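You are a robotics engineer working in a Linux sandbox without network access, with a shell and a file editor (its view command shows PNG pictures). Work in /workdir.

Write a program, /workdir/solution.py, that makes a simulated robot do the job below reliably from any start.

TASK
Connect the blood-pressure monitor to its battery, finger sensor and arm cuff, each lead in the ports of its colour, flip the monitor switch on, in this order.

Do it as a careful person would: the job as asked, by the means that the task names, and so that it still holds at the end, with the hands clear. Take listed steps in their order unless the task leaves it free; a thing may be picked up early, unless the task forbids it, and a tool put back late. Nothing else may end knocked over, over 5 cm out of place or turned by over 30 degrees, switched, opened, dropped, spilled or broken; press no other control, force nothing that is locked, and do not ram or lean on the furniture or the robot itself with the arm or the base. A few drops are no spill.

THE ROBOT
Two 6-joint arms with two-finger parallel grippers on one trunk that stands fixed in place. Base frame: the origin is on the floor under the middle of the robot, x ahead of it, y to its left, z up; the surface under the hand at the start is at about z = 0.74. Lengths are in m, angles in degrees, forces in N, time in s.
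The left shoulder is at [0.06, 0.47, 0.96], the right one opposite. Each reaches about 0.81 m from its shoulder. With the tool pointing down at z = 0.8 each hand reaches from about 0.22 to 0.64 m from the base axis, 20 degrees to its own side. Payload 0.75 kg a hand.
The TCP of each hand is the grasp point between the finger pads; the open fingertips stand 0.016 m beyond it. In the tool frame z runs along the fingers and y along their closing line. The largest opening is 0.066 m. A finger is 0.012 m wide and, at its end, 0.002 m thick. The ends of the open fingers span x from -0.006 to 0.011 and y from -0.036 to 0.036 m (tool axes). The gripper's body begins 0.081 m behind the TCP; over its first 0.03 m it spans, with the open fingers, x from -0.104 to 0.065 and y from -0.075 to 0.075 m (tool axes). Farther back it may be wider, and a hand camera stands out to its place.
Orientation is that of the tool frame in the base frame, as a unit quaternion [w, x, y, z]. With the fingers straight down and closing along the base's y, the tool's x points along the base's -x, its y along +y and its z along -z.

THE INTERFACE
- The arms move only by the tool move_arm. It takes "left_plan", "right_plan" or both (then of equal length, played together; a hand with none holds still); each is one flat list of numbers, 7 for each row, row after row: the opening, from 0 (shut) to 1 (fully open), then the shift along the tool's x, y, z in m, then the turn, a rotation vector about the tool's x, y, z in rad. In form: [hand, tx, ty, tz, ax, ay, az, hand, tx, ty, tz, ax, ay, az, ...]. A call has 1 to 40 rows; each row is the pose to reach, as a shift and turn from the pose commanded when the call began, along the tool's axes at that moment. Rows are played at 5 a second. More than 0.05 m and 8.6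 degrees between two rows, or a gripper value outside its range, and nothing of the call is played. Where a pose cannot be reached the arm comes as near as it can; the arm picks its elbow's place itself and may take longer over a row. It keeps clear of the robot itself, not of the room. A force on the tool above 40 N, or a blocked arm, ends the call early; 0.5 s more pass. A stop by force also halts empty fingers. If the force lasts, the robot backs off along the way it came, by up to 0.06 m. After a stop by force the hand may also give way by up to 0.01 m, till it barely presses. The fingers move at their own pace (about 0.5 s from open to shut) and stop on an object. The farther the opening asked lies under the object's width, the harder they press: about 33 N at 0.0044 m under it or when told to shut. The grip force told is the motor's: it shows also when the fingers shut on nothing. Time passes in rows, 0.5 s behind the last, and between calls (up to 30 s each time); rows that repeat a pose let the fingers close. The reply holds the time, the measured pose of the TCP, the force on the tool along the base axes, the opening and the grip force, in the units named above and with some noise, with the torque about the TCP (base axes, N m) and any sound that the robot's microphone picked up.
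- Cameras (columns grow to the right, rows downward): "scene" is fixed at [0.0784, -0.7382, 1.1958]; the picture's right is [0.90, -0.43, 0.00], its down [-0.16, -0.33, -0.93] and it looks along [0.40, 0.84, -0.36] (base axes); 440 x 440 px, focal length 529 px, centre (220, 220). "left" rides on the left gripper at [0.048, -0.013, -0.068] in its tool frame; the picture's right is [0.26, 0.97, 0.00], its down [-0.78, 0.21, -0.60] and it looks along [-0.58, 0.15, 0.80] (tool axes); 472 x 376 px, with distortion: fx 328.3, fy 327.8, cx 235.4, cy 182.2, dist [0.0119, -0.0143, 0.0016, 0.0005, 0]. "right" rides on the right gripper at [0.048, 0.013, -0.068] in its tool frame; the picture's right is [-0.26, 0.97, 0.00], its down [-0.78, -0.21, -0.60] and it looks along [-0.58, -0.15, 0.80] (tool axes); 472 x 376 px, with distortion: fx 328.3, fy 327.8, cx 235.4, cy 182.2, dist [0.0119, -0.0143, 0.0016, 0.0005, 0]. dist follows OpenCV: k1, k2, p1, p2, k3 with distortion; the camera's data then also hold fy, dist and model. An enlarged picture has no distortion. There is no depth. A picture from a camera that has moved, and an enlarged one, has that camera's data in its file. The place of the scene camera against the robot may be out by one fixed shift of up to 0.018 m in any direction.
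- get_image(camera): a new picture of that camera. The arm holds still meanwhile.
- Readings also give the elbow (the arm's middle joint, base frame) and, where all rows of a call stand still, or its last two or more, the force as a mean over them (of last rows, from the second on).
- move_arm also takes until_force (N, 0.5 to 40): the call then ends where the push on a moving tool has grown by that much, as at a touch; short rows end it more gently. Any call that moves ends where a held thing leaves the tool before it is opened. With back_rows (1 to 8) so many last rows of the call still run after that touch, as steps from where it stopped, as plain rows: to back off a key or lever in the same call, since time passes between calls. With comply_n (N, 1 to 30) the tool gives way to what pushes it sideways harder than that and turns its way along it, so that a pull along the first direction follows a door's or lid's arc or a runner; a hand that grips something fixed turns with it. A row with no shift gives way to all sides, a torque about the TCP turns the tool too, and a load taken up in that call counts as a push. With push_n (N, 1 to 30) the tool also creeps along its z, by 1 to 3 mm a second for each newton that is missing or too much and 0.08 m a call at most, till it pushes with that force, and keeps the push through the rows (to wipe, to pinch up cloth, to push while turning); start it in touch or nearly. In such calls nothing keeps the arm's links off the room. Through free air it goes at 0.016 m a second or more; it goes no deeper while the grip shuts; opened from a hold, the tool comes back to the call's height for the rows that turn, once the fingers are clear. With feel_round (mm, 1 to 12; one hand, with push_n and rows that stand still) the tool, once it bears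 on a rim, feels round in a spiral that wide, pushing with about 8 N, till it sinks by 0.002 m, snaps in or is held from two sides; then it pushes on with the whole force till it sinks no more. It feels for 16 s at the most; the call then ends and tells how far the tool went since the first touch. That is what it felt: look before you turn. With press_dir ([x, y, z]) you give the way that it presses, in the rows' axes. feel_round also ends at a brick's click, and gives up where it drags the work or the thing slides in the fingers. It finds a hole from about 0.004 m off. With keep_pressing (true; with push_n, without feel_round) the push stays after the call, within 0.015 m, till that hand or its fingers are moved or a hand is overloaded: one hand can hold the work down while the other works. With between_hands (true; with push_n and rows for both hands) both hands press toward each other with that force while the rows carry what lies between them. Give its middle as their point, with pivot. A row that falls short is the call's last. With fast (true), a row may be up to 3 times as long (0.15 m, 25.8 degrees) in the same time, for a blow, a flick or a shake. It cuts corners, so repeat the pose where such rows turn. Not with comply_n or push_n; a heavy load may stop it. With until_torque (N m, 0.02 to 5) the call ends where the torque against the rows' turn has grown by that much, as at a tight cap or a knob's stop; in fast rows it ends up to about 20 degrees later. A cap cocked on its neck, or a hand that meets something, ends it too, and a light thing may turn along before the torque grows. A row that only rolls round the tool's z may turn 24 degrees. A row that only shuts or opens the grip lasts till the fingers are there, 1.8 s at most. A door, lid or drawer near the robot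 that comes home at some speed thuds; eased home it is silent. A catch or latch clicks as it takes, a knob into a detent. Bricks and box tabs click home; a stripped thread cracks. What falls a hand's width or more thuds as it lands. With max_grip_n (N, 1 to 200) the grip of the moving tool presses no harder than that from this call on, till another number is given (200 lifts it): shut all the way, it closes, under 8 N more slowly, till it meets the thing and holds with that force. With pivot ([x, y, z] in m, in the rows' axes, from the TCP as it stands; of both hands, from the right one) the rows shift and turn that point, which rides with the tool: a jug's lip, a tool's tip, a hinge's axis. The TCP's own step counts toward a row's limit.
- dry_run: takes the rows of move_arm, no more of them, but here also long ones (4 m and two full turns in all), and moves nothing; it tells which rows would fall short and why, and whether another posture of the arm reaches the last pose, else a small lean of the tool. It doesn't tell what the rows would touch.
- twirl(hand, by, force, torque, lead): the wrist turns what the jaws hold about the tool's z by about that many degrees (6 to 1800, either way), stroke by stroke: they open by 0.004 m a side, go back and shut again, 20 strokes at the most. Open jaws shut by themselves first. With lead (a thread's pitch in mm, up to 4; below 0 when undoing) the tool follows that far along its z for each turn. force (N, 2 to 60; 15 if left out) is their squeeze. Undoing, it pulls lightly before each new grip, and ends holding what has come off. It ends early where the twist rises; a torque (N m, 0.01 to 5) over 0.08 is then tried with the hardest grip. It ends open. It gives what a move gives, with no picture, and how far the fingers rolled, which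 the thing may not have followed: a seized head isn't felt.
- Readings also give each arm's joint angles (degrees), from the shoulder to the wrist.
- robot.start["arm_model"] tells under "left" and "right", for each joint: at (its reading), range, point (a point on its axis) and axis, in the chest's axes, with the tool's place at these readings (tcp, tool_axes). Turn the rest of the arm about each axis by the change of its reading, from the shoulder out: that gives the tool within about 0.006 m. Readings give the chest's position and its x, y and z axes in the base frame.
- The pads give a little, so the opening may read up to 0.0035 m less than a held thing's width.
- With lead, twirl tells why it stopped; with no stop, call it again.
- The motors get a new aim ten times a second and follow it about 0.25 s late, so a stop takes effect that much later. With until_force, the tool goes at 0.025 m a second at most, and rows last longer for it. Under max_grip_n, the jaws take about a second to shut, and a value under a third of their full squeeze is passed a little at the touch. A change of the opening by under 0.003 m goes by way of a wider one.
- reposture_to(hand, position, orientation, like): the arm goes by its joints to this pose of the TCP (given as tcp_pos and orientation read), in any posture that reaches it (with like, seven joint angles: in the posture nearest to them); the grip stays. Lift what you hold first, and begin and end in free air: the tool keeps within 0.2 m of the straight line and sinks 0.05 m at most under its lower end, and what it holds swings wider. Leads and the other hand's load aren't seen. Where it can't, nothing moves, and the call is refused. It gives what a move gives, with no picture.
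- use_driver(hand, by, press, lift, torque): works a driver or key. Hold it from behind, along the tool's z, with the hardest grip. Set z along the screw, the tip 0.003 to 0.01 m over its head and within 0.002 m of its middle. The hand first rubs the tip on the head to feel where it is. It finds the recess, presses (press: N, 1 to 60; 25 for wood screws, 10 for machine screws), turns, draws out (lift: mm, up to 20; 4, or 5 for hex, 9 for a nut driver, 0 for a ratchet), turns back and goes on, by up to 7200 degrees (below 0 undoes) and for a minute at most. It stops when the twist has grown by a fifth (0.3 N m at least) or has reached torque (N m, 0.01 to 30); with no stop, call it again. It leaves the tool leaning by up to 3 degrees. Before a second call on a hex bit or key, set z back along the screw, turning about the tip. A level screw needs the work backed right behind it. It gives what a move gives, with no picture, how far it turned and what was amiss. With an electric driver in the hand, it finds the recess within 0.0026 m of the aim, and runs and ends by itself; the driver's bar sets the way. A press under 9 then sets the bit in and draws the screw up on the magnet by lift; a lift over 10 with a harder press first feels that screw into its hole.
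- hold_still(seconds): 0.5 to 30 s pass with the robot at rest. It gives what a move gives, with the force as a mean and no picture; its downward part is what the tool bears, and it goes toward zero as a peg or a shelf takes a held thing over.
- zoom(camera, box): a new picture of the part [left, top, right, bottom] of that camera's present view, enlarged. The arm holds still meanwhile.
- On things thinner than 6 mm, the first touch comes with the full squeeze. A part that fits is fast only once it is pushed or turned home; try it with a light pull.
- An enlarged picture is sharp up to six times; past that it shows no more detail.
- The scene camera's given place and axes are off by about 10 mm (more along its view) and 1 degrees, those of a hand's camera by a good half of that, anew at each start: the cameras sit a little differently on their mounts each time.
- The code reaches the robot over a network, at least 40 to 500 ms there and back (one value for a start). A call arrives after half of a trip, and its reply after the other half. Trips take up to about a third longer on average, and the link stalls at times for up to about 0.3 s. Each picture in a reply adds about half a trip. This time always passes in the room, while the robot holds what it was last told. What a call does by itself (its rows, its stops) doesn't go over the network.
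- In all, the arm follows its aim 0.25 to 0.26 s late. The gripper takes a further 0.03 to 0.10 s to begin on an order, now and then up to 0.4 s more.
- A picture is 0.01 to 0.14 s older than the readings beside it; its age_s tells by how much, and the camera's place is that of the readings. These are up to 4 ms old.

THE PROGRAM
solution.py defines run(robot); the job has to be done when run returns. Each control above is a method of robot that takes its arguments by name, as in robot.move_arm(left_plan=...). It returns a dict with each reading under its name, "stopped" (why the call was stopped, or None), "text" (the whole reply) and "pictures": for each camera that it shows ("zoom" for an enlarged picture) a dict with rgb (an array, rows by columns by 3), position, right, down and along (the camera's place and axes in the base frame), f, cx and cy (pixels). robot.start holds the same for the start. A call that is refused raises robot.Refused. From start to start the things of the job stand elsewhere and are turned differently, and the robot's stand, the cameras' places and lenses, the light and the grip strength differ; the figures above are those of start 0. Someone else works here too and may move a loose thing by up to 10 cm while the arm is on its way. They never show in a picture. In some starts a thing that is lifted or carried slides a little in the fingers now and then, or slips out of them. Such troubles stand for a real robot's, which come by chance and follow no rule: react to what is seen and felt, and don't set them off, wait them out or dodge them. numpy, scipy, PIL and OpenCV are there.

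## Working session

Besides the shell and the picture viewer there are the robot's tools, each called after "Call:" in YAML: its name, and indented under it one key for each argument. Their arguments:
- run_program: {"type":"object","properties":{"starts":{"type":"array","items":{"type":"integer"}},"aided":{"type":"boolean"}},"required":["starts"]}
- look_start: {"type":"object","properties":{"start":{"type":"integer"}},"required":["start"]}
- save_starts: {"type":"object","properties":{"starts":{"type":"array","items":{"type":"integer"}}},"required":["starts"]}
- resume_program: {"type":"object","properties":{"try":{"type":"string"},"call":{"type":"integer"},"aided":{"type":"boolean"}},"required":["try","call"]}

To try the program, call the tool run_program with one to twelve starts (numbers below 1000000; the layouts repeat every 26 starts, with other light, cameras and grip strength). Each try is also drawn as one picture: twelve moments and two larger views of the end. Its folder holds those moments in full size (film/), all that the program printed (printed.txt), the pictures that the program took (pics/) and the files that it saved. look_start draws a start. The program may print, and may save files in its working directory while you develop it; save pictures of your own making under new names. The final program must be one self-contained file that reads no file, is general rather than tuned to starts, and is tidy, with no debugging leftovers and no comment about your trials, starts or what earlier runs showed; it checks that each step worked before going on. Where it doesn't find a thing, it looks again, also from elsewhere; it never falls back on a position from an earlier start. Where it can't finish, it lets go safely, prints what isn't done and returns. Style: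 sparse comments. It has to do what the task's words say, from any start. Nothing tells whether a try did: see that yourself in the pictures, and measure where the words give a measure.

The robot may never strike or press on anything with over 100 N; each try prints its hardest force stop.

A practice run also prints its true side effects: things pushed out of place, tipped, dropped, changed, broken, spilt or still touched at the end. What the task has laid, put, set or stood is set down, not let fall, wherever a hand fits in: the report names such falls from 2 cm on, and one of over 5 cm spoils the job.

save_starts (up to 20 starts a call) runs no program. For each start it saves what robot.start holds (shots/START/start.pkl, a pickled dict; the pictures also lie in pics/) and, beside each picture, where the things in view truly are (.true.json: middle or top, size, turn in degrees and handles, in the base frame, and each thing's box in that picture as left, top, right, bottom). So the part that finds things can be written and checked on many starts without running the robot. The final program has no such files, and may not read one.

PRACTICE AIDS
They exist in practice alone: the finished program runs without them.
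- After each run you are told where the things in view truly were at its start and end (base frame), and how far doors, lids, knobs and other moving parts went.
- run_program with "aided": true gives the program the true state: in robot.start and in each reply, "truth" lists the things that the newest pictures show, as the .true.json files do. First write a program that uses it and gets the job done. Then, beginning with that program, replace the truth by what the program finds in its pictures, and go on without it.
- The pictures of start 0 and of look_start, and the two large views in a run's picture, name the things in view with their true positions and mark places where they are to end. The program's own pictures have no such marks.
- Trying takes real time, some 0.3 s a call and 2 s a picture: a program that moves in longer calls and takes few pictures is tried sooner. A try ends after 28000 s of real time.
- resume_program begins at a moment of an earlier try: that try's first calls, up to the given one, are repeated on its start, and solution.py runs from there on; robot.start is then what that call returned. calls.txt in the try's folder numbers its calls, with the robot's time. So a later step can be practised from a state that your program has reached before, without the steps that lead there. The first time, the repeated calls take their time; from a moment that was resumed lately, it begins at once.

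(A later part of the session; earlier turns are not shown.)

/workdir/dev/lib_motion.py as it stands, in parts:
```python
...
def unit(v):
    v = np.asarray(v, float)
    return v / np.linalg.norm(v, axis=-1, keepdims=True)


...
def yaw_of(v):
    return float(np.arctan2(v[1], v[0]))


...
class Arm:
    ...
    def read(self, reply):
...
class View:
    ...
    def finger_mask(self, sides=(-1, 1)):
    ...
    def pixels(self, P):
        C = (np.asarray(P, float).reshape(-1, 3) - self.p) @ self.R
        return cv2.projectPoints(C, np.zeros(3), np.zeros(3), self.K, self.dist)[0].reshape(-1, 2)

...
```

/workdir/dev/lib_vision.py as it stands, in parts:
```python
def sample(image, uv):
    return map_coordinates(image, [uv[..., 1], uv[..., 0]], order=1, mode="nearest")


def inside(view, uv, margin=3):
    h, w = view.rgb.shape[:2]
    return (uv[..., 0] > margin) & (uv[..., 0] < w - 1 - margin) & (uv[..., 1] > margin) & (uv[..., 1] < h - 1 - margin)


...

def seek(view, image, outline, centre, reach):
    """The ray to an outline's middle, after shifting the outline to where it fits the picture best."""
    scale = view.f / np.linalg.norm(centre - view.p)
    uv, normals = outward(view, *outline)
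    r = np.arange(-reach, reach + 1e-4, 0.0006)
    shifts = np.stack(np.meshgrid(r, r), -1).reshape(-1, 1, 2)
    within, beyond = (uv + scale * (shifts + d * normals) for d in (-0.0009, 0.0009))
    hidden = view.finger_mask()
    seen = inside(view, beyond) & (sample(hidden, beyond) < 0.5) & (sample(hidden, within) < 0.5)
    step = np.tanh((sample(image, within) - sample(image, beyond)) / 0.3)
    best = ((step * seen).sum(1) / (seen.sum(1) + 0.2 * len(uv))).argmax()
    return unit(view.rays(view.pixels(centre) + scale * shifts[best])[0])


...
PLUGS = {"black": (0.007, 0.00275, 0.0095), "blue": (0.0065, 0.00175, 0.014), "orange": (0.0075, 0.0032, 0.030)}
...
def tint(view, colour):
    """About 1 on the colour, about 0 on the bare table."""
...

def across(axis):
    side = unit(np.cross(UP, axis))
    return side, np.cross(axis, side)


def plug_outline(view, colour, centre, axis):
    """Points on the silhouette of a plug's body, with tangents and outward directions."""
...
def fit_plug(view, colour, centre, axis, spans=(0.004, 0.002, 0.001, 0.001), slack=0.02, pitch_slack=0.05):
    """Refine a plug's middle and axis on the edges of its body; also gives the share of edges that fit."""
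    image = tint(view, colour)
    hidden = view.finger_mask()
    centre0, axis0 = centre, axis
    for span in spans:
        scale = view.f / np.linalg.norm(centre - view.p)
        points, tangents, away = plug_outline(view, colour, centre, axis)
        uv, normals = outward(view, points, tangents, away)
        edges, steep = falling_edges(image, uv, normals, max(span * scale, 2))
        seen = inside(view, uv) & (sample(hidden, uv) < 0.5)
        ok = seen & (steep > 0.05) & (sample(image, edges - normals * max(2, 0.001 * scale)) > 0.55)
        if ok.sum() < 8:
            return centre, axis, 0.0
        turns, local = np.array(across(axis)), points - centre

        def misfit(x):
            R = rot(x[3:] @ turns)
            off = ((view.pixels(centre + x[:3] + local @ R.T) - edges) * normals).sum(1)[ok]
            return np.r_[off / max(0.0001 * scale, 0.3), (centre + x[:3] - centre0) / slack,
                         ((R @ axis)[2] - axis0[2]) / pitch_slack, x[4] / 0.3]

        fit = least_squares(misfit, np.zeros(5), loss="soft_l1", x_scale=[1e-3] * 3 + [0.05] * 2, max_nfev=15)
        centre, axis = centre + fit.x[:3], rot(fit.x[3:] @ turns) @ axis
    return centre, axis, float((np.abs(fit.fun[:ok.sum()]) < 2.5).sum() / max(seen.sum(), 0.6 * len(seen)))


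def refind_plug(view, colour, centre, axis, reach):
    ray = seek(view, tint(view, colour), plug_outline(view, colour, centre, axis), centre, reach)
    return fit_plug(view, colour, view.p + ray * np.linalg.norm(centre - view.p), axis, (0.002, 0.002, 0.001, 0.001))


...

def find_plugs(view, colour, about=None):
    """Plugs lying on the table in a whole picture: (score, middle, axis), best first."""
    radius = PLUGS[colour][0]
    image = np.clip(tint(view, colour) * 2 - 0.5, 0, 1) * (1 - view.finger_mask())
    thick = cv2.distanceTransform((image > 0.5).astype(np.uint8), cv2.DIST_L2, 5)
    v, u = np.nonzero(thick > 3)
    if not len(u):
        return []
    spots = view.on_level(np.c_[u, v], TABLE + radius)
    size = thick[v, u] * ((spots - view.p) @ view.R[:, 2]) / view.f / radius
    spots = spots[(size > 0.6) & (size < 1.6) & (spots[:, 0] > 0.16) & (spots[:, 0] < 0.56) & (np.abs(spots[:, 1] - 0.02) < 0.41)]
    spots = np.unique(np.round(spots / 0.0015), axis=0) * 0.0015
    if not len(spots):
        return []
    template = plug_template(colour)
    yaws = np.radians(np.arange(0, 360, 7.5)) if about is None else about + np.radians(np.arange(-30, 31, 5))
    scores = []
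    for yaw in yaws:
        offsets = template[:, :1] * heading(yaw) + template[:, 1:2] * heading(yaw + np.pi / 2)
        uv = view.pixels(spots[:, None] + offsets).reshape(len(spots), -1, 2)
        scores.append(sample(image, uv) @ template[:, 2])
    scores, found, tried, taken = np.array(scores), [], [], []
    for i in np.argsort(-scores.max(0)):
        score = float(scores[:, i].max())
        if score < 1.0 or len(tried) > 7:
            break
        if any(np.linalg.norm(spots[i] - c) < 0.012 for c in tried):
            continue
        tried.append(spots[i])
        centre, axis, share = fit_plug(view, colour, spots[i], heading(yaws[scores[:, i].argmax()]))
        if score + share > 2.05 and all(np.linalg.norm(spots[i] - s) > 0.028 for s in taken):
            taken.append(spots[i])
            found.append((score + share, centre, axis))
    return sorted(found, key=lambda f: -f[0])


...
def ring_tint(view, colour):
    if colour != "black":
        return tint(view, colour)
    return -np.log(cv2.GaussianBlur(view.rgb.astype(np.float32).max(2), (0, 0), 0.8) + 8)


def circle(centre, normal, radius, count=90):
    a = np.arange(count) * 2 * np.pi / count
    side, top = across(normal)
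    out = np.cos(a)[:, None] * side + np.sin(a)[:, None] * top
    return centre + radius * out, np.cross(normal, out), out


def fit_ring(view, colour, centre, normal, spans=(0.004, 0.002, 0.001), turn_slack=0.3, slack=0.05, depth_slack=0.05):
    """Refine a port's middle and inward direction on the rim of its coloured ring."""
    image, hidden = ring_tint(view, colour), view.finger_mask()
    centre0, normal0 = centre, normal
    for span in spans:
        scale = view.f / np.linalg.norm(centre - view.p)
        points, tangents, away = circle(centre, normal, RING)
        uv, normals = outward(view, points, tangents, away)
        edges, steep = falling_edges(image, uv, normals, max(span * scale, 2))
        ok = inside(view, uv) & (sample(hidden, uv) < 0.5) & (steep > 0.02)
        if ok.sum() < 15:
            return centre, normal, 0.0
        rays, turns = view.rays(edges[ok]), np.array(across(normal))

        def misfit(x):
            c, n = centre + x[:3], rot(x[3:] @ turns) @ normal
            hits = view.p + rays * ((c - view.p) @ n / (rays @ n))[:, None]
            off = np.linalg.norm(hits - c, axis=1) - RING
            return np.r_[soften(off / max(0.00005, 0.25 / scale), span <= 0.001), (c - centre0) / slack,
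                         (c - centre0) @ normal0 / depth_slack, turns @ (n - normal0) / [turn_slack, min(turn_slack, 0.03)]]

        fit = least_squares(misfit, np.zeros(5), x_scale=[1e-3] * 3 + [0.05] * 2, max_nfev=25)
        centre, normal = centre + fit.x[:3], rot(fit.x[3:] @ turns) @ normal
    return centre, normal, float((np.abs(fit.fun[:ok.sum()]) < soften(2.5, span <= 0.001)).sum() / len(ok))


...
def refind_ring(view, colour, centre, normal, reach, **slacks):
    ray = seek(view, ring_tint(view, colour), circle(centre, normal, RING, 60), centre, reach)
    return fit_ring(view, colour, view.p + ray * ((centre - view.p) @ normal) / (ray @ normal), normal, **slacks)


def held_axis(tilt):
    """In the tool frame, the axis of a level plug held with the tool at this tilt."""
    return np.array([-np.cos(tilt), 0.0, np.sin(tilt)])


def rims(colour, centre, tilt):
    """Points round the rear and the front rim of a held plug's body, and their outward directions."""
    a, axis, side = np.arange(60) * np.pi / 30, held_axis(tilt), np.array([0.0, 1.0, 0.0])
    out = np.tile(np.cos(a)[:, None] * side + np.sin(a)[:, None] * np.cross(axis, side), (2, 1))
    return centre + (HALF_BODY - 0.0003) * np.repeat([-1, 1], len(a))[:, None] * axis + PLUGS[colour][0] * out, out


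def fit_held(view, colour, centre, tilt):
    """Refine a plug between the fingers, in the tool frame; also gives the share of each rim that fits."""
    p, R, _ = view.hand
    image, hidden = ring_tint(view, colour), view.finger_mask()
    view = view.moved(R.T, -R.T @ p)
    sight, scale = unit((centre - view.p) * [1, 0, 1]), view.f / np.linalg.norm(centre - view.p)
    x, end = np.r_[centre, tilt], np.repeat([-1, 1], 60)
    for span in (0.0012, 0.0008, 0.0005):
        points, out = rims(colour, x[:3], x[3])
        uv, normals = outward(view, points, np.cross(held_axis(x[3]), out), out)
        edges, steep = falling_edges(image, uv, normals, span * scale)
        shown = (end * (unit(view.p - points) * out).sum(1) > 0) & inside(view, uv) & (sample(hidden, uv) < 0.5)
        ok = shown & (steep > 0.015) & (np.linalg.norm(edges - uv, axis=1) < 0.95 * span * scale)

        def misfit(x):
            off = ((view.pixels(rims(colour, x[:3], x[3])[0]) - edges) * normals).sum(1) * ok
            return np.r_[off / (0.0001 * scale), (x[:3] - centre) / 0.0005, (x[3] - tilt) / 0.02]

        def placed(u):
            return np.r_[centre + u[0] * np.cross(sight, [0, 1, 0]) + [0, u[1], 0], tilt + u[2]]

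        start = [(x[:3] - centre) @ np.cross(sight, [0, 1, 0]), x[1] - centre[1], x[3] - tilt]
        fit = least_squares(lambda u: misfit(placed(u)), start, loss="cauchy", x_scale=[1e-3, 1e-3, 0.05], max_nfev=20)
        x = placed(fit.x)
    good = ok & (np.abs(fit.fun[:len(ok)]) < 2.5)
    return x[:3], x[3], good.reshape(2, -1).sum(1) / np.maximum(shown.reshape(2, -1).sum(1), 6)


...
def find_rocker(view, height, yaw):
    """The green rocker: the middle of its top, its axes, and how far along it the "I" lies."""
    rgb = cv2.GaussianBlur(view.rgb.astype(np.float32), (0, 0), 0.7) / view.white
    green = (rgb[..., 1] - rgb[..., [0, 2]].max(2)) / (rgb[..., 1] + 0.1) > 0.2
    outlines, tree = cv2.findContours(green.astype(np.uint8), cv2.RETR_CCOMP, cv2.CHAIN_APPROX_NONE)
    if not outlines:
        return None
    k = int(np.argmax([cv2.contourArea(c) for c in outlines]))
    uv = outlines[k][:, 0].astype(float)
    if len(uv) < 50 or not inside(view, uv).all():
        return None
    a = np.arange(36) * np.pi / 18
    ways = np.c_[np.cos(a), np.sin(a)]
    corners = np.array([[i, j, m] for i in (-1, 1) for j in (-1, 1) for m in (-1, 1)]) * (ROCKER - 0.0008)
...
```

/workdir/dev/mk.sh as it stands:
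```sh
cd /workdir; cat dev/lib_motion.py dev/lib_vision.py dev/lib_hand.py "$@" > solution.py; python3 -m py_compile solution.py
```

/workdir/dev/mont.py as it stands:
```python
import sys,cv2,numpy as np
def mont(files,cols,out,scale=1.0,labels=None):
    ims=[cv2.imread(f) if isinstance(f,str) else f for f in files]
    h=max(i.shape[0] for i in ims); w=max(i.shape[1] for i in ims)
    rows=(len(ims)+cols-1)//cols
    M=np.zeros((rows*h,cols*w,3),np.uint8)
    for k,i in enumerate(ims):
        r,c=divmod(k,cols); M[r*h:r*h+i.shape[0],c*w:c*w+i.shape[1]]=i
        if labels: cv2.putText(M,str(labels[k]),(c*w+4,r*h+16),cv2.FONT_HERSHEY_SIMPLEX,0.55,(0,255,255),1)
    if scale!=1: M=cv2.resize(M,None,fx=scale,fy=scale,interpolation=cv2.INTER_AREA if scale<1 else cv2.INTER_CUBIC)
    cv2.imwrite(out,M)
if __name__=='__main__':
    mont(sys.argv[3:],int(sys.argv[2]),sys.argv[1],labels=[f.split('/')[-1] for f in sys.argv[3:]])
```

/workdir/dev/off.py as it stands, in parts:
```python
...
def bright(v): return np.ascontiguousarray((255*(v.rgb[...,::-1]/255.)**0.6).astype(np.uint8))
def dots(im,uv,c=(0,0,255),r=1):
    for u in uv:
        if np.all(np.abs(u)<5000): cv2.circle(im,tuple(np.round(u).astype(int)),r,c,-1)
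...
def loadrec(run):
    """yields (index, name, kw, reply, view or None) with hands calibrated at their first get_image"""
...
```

View /workdir/dev/m.png

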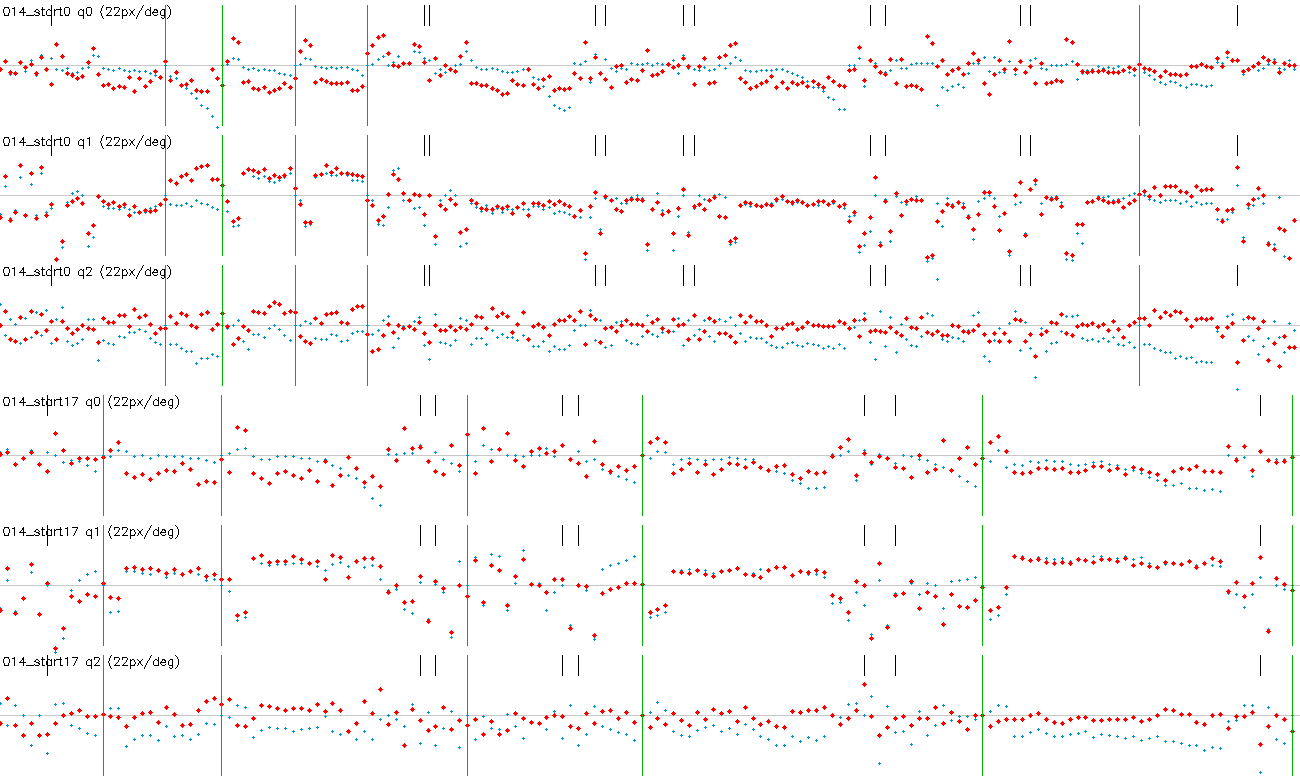

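```bash
cd /workdir/dev; cp main.py main_v2.py; python3 - <<'E'
s=open('lib_vision.py').read()
# cover mask
s=s.replace('''def across(axis):''','''def covered(view, colour):
    """Where the fingers or a lead of another colour hide the scene."""
    others = np.any([tint(view, c) > 0.45 for c in ("blue", "orange") if c != colour], axis=0)
    return np.maximum(view.finger_mask(), cv2.dilate(others.astype(np.float32), np.ones((3, 3), np.uint8)))


def across(axis):''')
s=s.replace('''def seek(view, image, outline, centre, reach):''','''def seek(view, image, hidden, outline, centre, reach):''')
s=s.replace('''    hidden = view.finger_mask()
    seen = inside(view, beyond)''','''    seen = inside(view, beyond)''')
s=s.replace('''    image = tint(view, colour)
    hidden = view.finger_mask()
    centre0, axis0''','''    image, hidden = tint(view, colour), covered(view, colour)
    centre0, axis0''')
s=s.replace("seen = inside(view, uv) & (sample(hidden, uv) < 0.5)\n        ok = seen","seen = inside(view, uv) & (sample(hidden, uv) + sample(hidden, edges) < 0.5)\n        ok = seen")
s=s.replace("ray = seek(view, tint(view, colour), plug_outline(","ray = seek(view, tint(view, colour), covered(view, colour), plug_outline(")
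s=s.replace("ray = seek(view, ring_tint(view, colour), circle(","ray = seek(view, ring_tint(view, colour), covered(view, colour), circle(")
s=s.replace("image, hidden = ring_tint(view, colour), view.finger_mask()","image, hidden = ring_tint(view, colour), covered(view, colour)")
s=s.replace('''    image = np.clip(tint(view, colour) * 2 - 0.5, 0, 1) * (1 - view.finger_mask())
    thick = cv2.distanceTransform((image > 0.5).astype(np.uint8), cv2.DIST_L2, 5)
    v, u = np.nonzero(thick > 3)
''','''    crossed = covered(view, colour) - view.finger_mask()
    image = np.clip(tint(view, colour) * 2 - 0.5, 0, 1) * (1 - covered(view, colour))
    thick = cv2.distanceTransform((image + crossed > 0.5).astype(np.uint8), cv2.DIST_L2, 5)
    v, u = np.nonzero((thick > 3) & (cv2.dilate(image, np.ones((5, 5), np.uint8)) > 0.5))
''')
s=s.replace("scores.append(sample(image, uv) @ template[:, 2])","scores.append(sample(image, uv) @ template[:, 2] + 0.6 * sample(crossed, uv) @ np.maximum(template[:, 2], 0))")
s=s.replace('''def fit_held(''','''def rear_drop(view, colour, centre, tilt):
    """How far the rear of a held plug has sunk or risen from its known place in the fingers."""
    p, R, _ = view.hand
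    image, hidden = ring_tint(view, colour), covered(view, colour)
    view = view.moved(R.T, -R.T @ p)
    points, out = (a[:60] for a in rims(colour, centre, tilt))
    shown = (unit(view.p - points) * out).sum(1) < 0
    drops = np.arange(-0.008, 0.0081, 0.0002)
    moved = points[shown] + drops[:, None, None] * held_axis(tilt + np.pi / 2)
    within, beyond = (view.pixels(moved + d * out[shown]).reshape(len(drops), -1, 2) for d in (-0.0006, 0.0006))
    seen = inside(view, beyond) & (sample(hidden, beyond) + sample(hidden, within) < 0.5)
    step = np.tanh((sample(image, within) - sample(image, beyond)) / 0.3)
    return drops[((step * seen).sum(1) / (seen.sum(1) + 5) - 10 * np.abs(drops)).argmax()]


def fit_held(''')
s=s.replace('''    green = (rgb[..., 1] - rgb[..., [0, 2]].max(2)) / (rgb[..., 1] + 0.1) > 0.2
''','''    green = (rgb[..., 1] - rgb[..., [0, 2]].max(2)) / (rgb[..., 1] + 0.1)
    green = green > max(0.2, 0.62 * np.median(np.r_[green[green > 0.2], 0]))
''')
open('lib_vision.py','w').write(s)
E
cat > o2.py <<'E'
from off import *
import re
for run in('014_start8','014_start0','014_start17'):
    L=loadrec(run); Z={i:(v,r) for i,n,kw,r,v in L if v}
    N=open(glob.glob(f'/workdir/runs/{run}/notes.txt')[0]).read().split('\n'); col=None; ref=None; out=[]
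    for l in N:
        if ' == ' in l: col=l.split()[2]
        m=re.match(r' *(\d+) (lying|held) \[(.*?)\] ([\d.]+)',l)
        if not m: continue
        i=int(m[1]); c=np.array(m[3].split(),float)*1e-3; t=np.radians(float(m[4]))
        if m[2]=='lying': ref=(c,t); first=True; out.append(f'| {col}{i}:'); continue
        out.append('%.1f'%(rear_drop(Z[i][0],col,*ref)*1e3))
        if first: ref=(c,t); first=False
    print(run,*out)
    for i,(v,r) in Z.items():
        if v.hand[0][2]>0.9 and v.f>500 or i in(523,395,448) and v.hand[0][2]>.9:
            f=find_rocker(v,0.915,0); print('  rocker',i,f and (f[0]*1e3,f[1][2]*57.3,f[2]))
    if run=='014_start0':
        for i in(15,17,23,27,34,60,98): print(i,[(round(s,2),(c*1e3).round().tolist(),round(np.degrees(yaw_of(a)))) for s,c,a in find_plugs(Z[i][0],'black',0.6 if i in(23,34,60) else None)])
    seated,lying=[],[]
    for i,(v,r) in Z.items():
        if v.hand[0][2]>0.93 and v.f<500 and v.hand[1][2,2]<-.99 and i>100 and i%2:
            for col in PLUGS:
                T=[np.array(t['centre']) for t in r['truth'] if t['name']==col+' plug']
                for s,c,a in find_plugs(v,col):
                    t=min(T,key=lambda t:np.linalg.norm(t-c)) if T else np.zeros(3)
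                    (seated if t[2]>0.77 or np.linalg.norm(t-c)>.05 else lying).append((col[:3],round(s,2),round(c[2]*1e3)))
    print('  seated',seated); print('  lying z',min(l[2] for l in lying),max(l[2] for l in lying),'score',min(l[1] for l in lying))
E
python3 o2.py 2>&1 | sed 's/np.float64//g'
```

```text
014_start8 | black32: -0.0 -0.2 -0.2 -0.8 -0.4 | black86: -0.0 -0.6 -0.4 -1.0 | black122: -0.2 -0.2 0.2 -0.6 -0.6 | black162: -0.6 | blue195: -1.0 0.6 0.6 0.6 0.6 | blue248: -0.6 0.2 0.4 0.2 0.4 | orange313: | orange345: 5.2 | orange375: | orange406: -0.0 0.2 0.4 0.4 0.4
  rocker 448 (array([580.9 , -10.44, 906.19]), array([-2.59, -7.26, 56.78]), None)
  rocker 450 None
  seated [('bla', 2.1, 614), ('blu', 2.07, 867)]
  lying z 727 743 score 2.43
014_start0 | black41: 0.4 | black67: 0.8 0.6 -0.6 -0.8 -0.6 | blue136: 0.2 -0.0 -0.0 -0.0 -0.0 -0.0 -0.0 -0.0 -0.0 0.2 0.2 0.2 0.2 | blue230: 1.4 0.2 -0.0 -0.0 -0.0 | blue282: -1.0 | blue308: -0.6 0.2 0.4 0.2 0.2 | orange359: -0.4 0.4 1.0 1.0 1.0 | orange408: | orange437: 0.4 0.8 1.0 1.0 1.2 | orange478: -0.0 -0.0 -0.0 -0.0 -0.2
  rocker 523 (array([582.17,  -1.55, 913.39]), array([-0.63, -7.56, 56.8 ]), None)
  rocker 525 (array([575.49, -12.85, 920.62]), array([ 2.91, -8.58, 56.58]), (-0.007216200722212164))
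  rocker 529 (array([573.94, -14.25, 921.71]), array([ 2.  , -8.4 , 56.65]), (-0.009783819920035556))
  rocker 534 (array([575.77, -14.78, 920.91]), array([ 1.14, 11.26, 56.17]), (-0.010224234442252084))
15 [(2.36, [354.0, 214.0, 748.0], 37), (2.32, [390.0, 166.0, 748.0], 37)]
17 [(2.37, [388.0, 167.0, 749.0], 34)]
23 [(2.37, [359.0, 197.0, 748.0], 37)]
27 [(2.34, [390.0, 166.0, 748.0], 36), (2.17, [355.0, 214.0, 743.0], 37)]
34 [(2.27, [348.0, 183.0, 759.0], 49), (2.11, [397.0, 149.0, 749.0], 32), (2.11, [389.0, 144.0, 749.0], 37)]
60 [(2.42, [358.0, 197.0, 746.0], 36)]
98 []
  seated []
  lying z 729 742 score 2.47
014_start17 | black29: 0.2 -1.0 -0.4 -0.8 -0.8 | black77: -0.2 -1.0 -1.0 -0.8 -1.0 | blue127: -0.2 -0.2 -0.2 -0.2 -0.2 -0.0 0.6 0.4 0.6 | blue196: -1.0 | blue225: 0.2 0.4 0.4 0.4 0.4 | orange284: -0.8 -0.0 -0.0 0.2 -0.4 | orange349: 1.2 0.2 0.2 0.2 0.2
  rocker 395 (array([560.18,   2.82, 921.78]), array([ 3.52, -7.52, 56.7 ]), None)
  rocker 397 (array([551.16,  -6.68, 924.15]), array([ 4.2 , -8.29, 56.54]), (-0.006139031505212712))
  seated []
  lying z 742 746 score 2.48
```

```bash
cd /workdir/dev; sed -i 's/def find_plugs(view, colour, about=None):/def find_plugs(view, colour, about=None, least=2.05):/; s/if score + share > 2.05 and/if score + share > least and/; s/if score < 1.0 or len(tried) > 7:/if score < least - 1.05 or len(tried) > 7:/' lib_vision.py; cat > o3.py <<'E'
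from off import *
Z={i:v for i,n,kw,r,v in loadrec('014_start0') if v}; ims=[]
for i in(17,23,34,60,98):
    F=find_plugs(Z[i],'black',0.6 if i in(23,34,60) else None,1.4); im=bright(Z[i])
    print(i,[(round(s,2),(c*1e3).round().tolist(),round(np.degrees(yaw_of(a)))) for s,c,a in F])
    for s,c,a in F: dots(im,Z[i].pixels(plug_outline(Z[i],'black',c,a)[0]),r=0)
    u=150 if i in(17,98) else 90; ims.append(cv2.resize(im[0:160,u:u+260],None,fx=1.6,fy=1.6))
v={i:v for i,n,kw,r,v in loadrec('014_start8') if v}[450]
rgb = cv2.GaussianBlur(v.rgb.astype(np.float32), (0, 0), 0.7) / v.white
g=(rgb[..., 1] - rgb[..., [0, 2]].max(2)) / (rgb[..., 1] + 0.1); print(np.percentile(g[g>.2],[10,30,50,70,90]))
ims.append(cv2.resize(cv2.applyColorMap(np.clip(g*350,0,255).astype('u1'),cv2.COLORMAP_JET)[60:300,40:430],(416,256)))
mont(ims,3,'m.png',1.0,labels=[17,23,34,60,98,450])
E
python3 o3.py
```

```text
17 [(2.37, [388.0, 167.0, 749.0], 34), (1.98, [357.0, 218.0, 751.0], 37)]
23 [(2.37, [359.0, 197.0, 748.0], 37), (1.82, [374.0, 133.0, 740.0], -156), (1.56, [351.0, 192.0, 744.0], 34)]
34 [(2.27, [348.0, 183.0, 759.0], 49), (2.11, [397.0, 149.0, 749.0], 32), (2.11, [389.0, 144.0, 749.0], 37)]
60 [(2.42, [358.0, 197.0, 746.0], 36), (1.96, [388.0, 143.0, 737.0], 22), (1.66, [386.0, 140.0, 743.0], 45)]
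98 [(1.97, [622.0, 414.0, 620.0], 95), (1.81, [393.0, 181.0, 743.0], 173), (1.49, [358.0, 184.0, 747.0], 10)]
[0.27 0.31 0.36 0.41 0.48]
```

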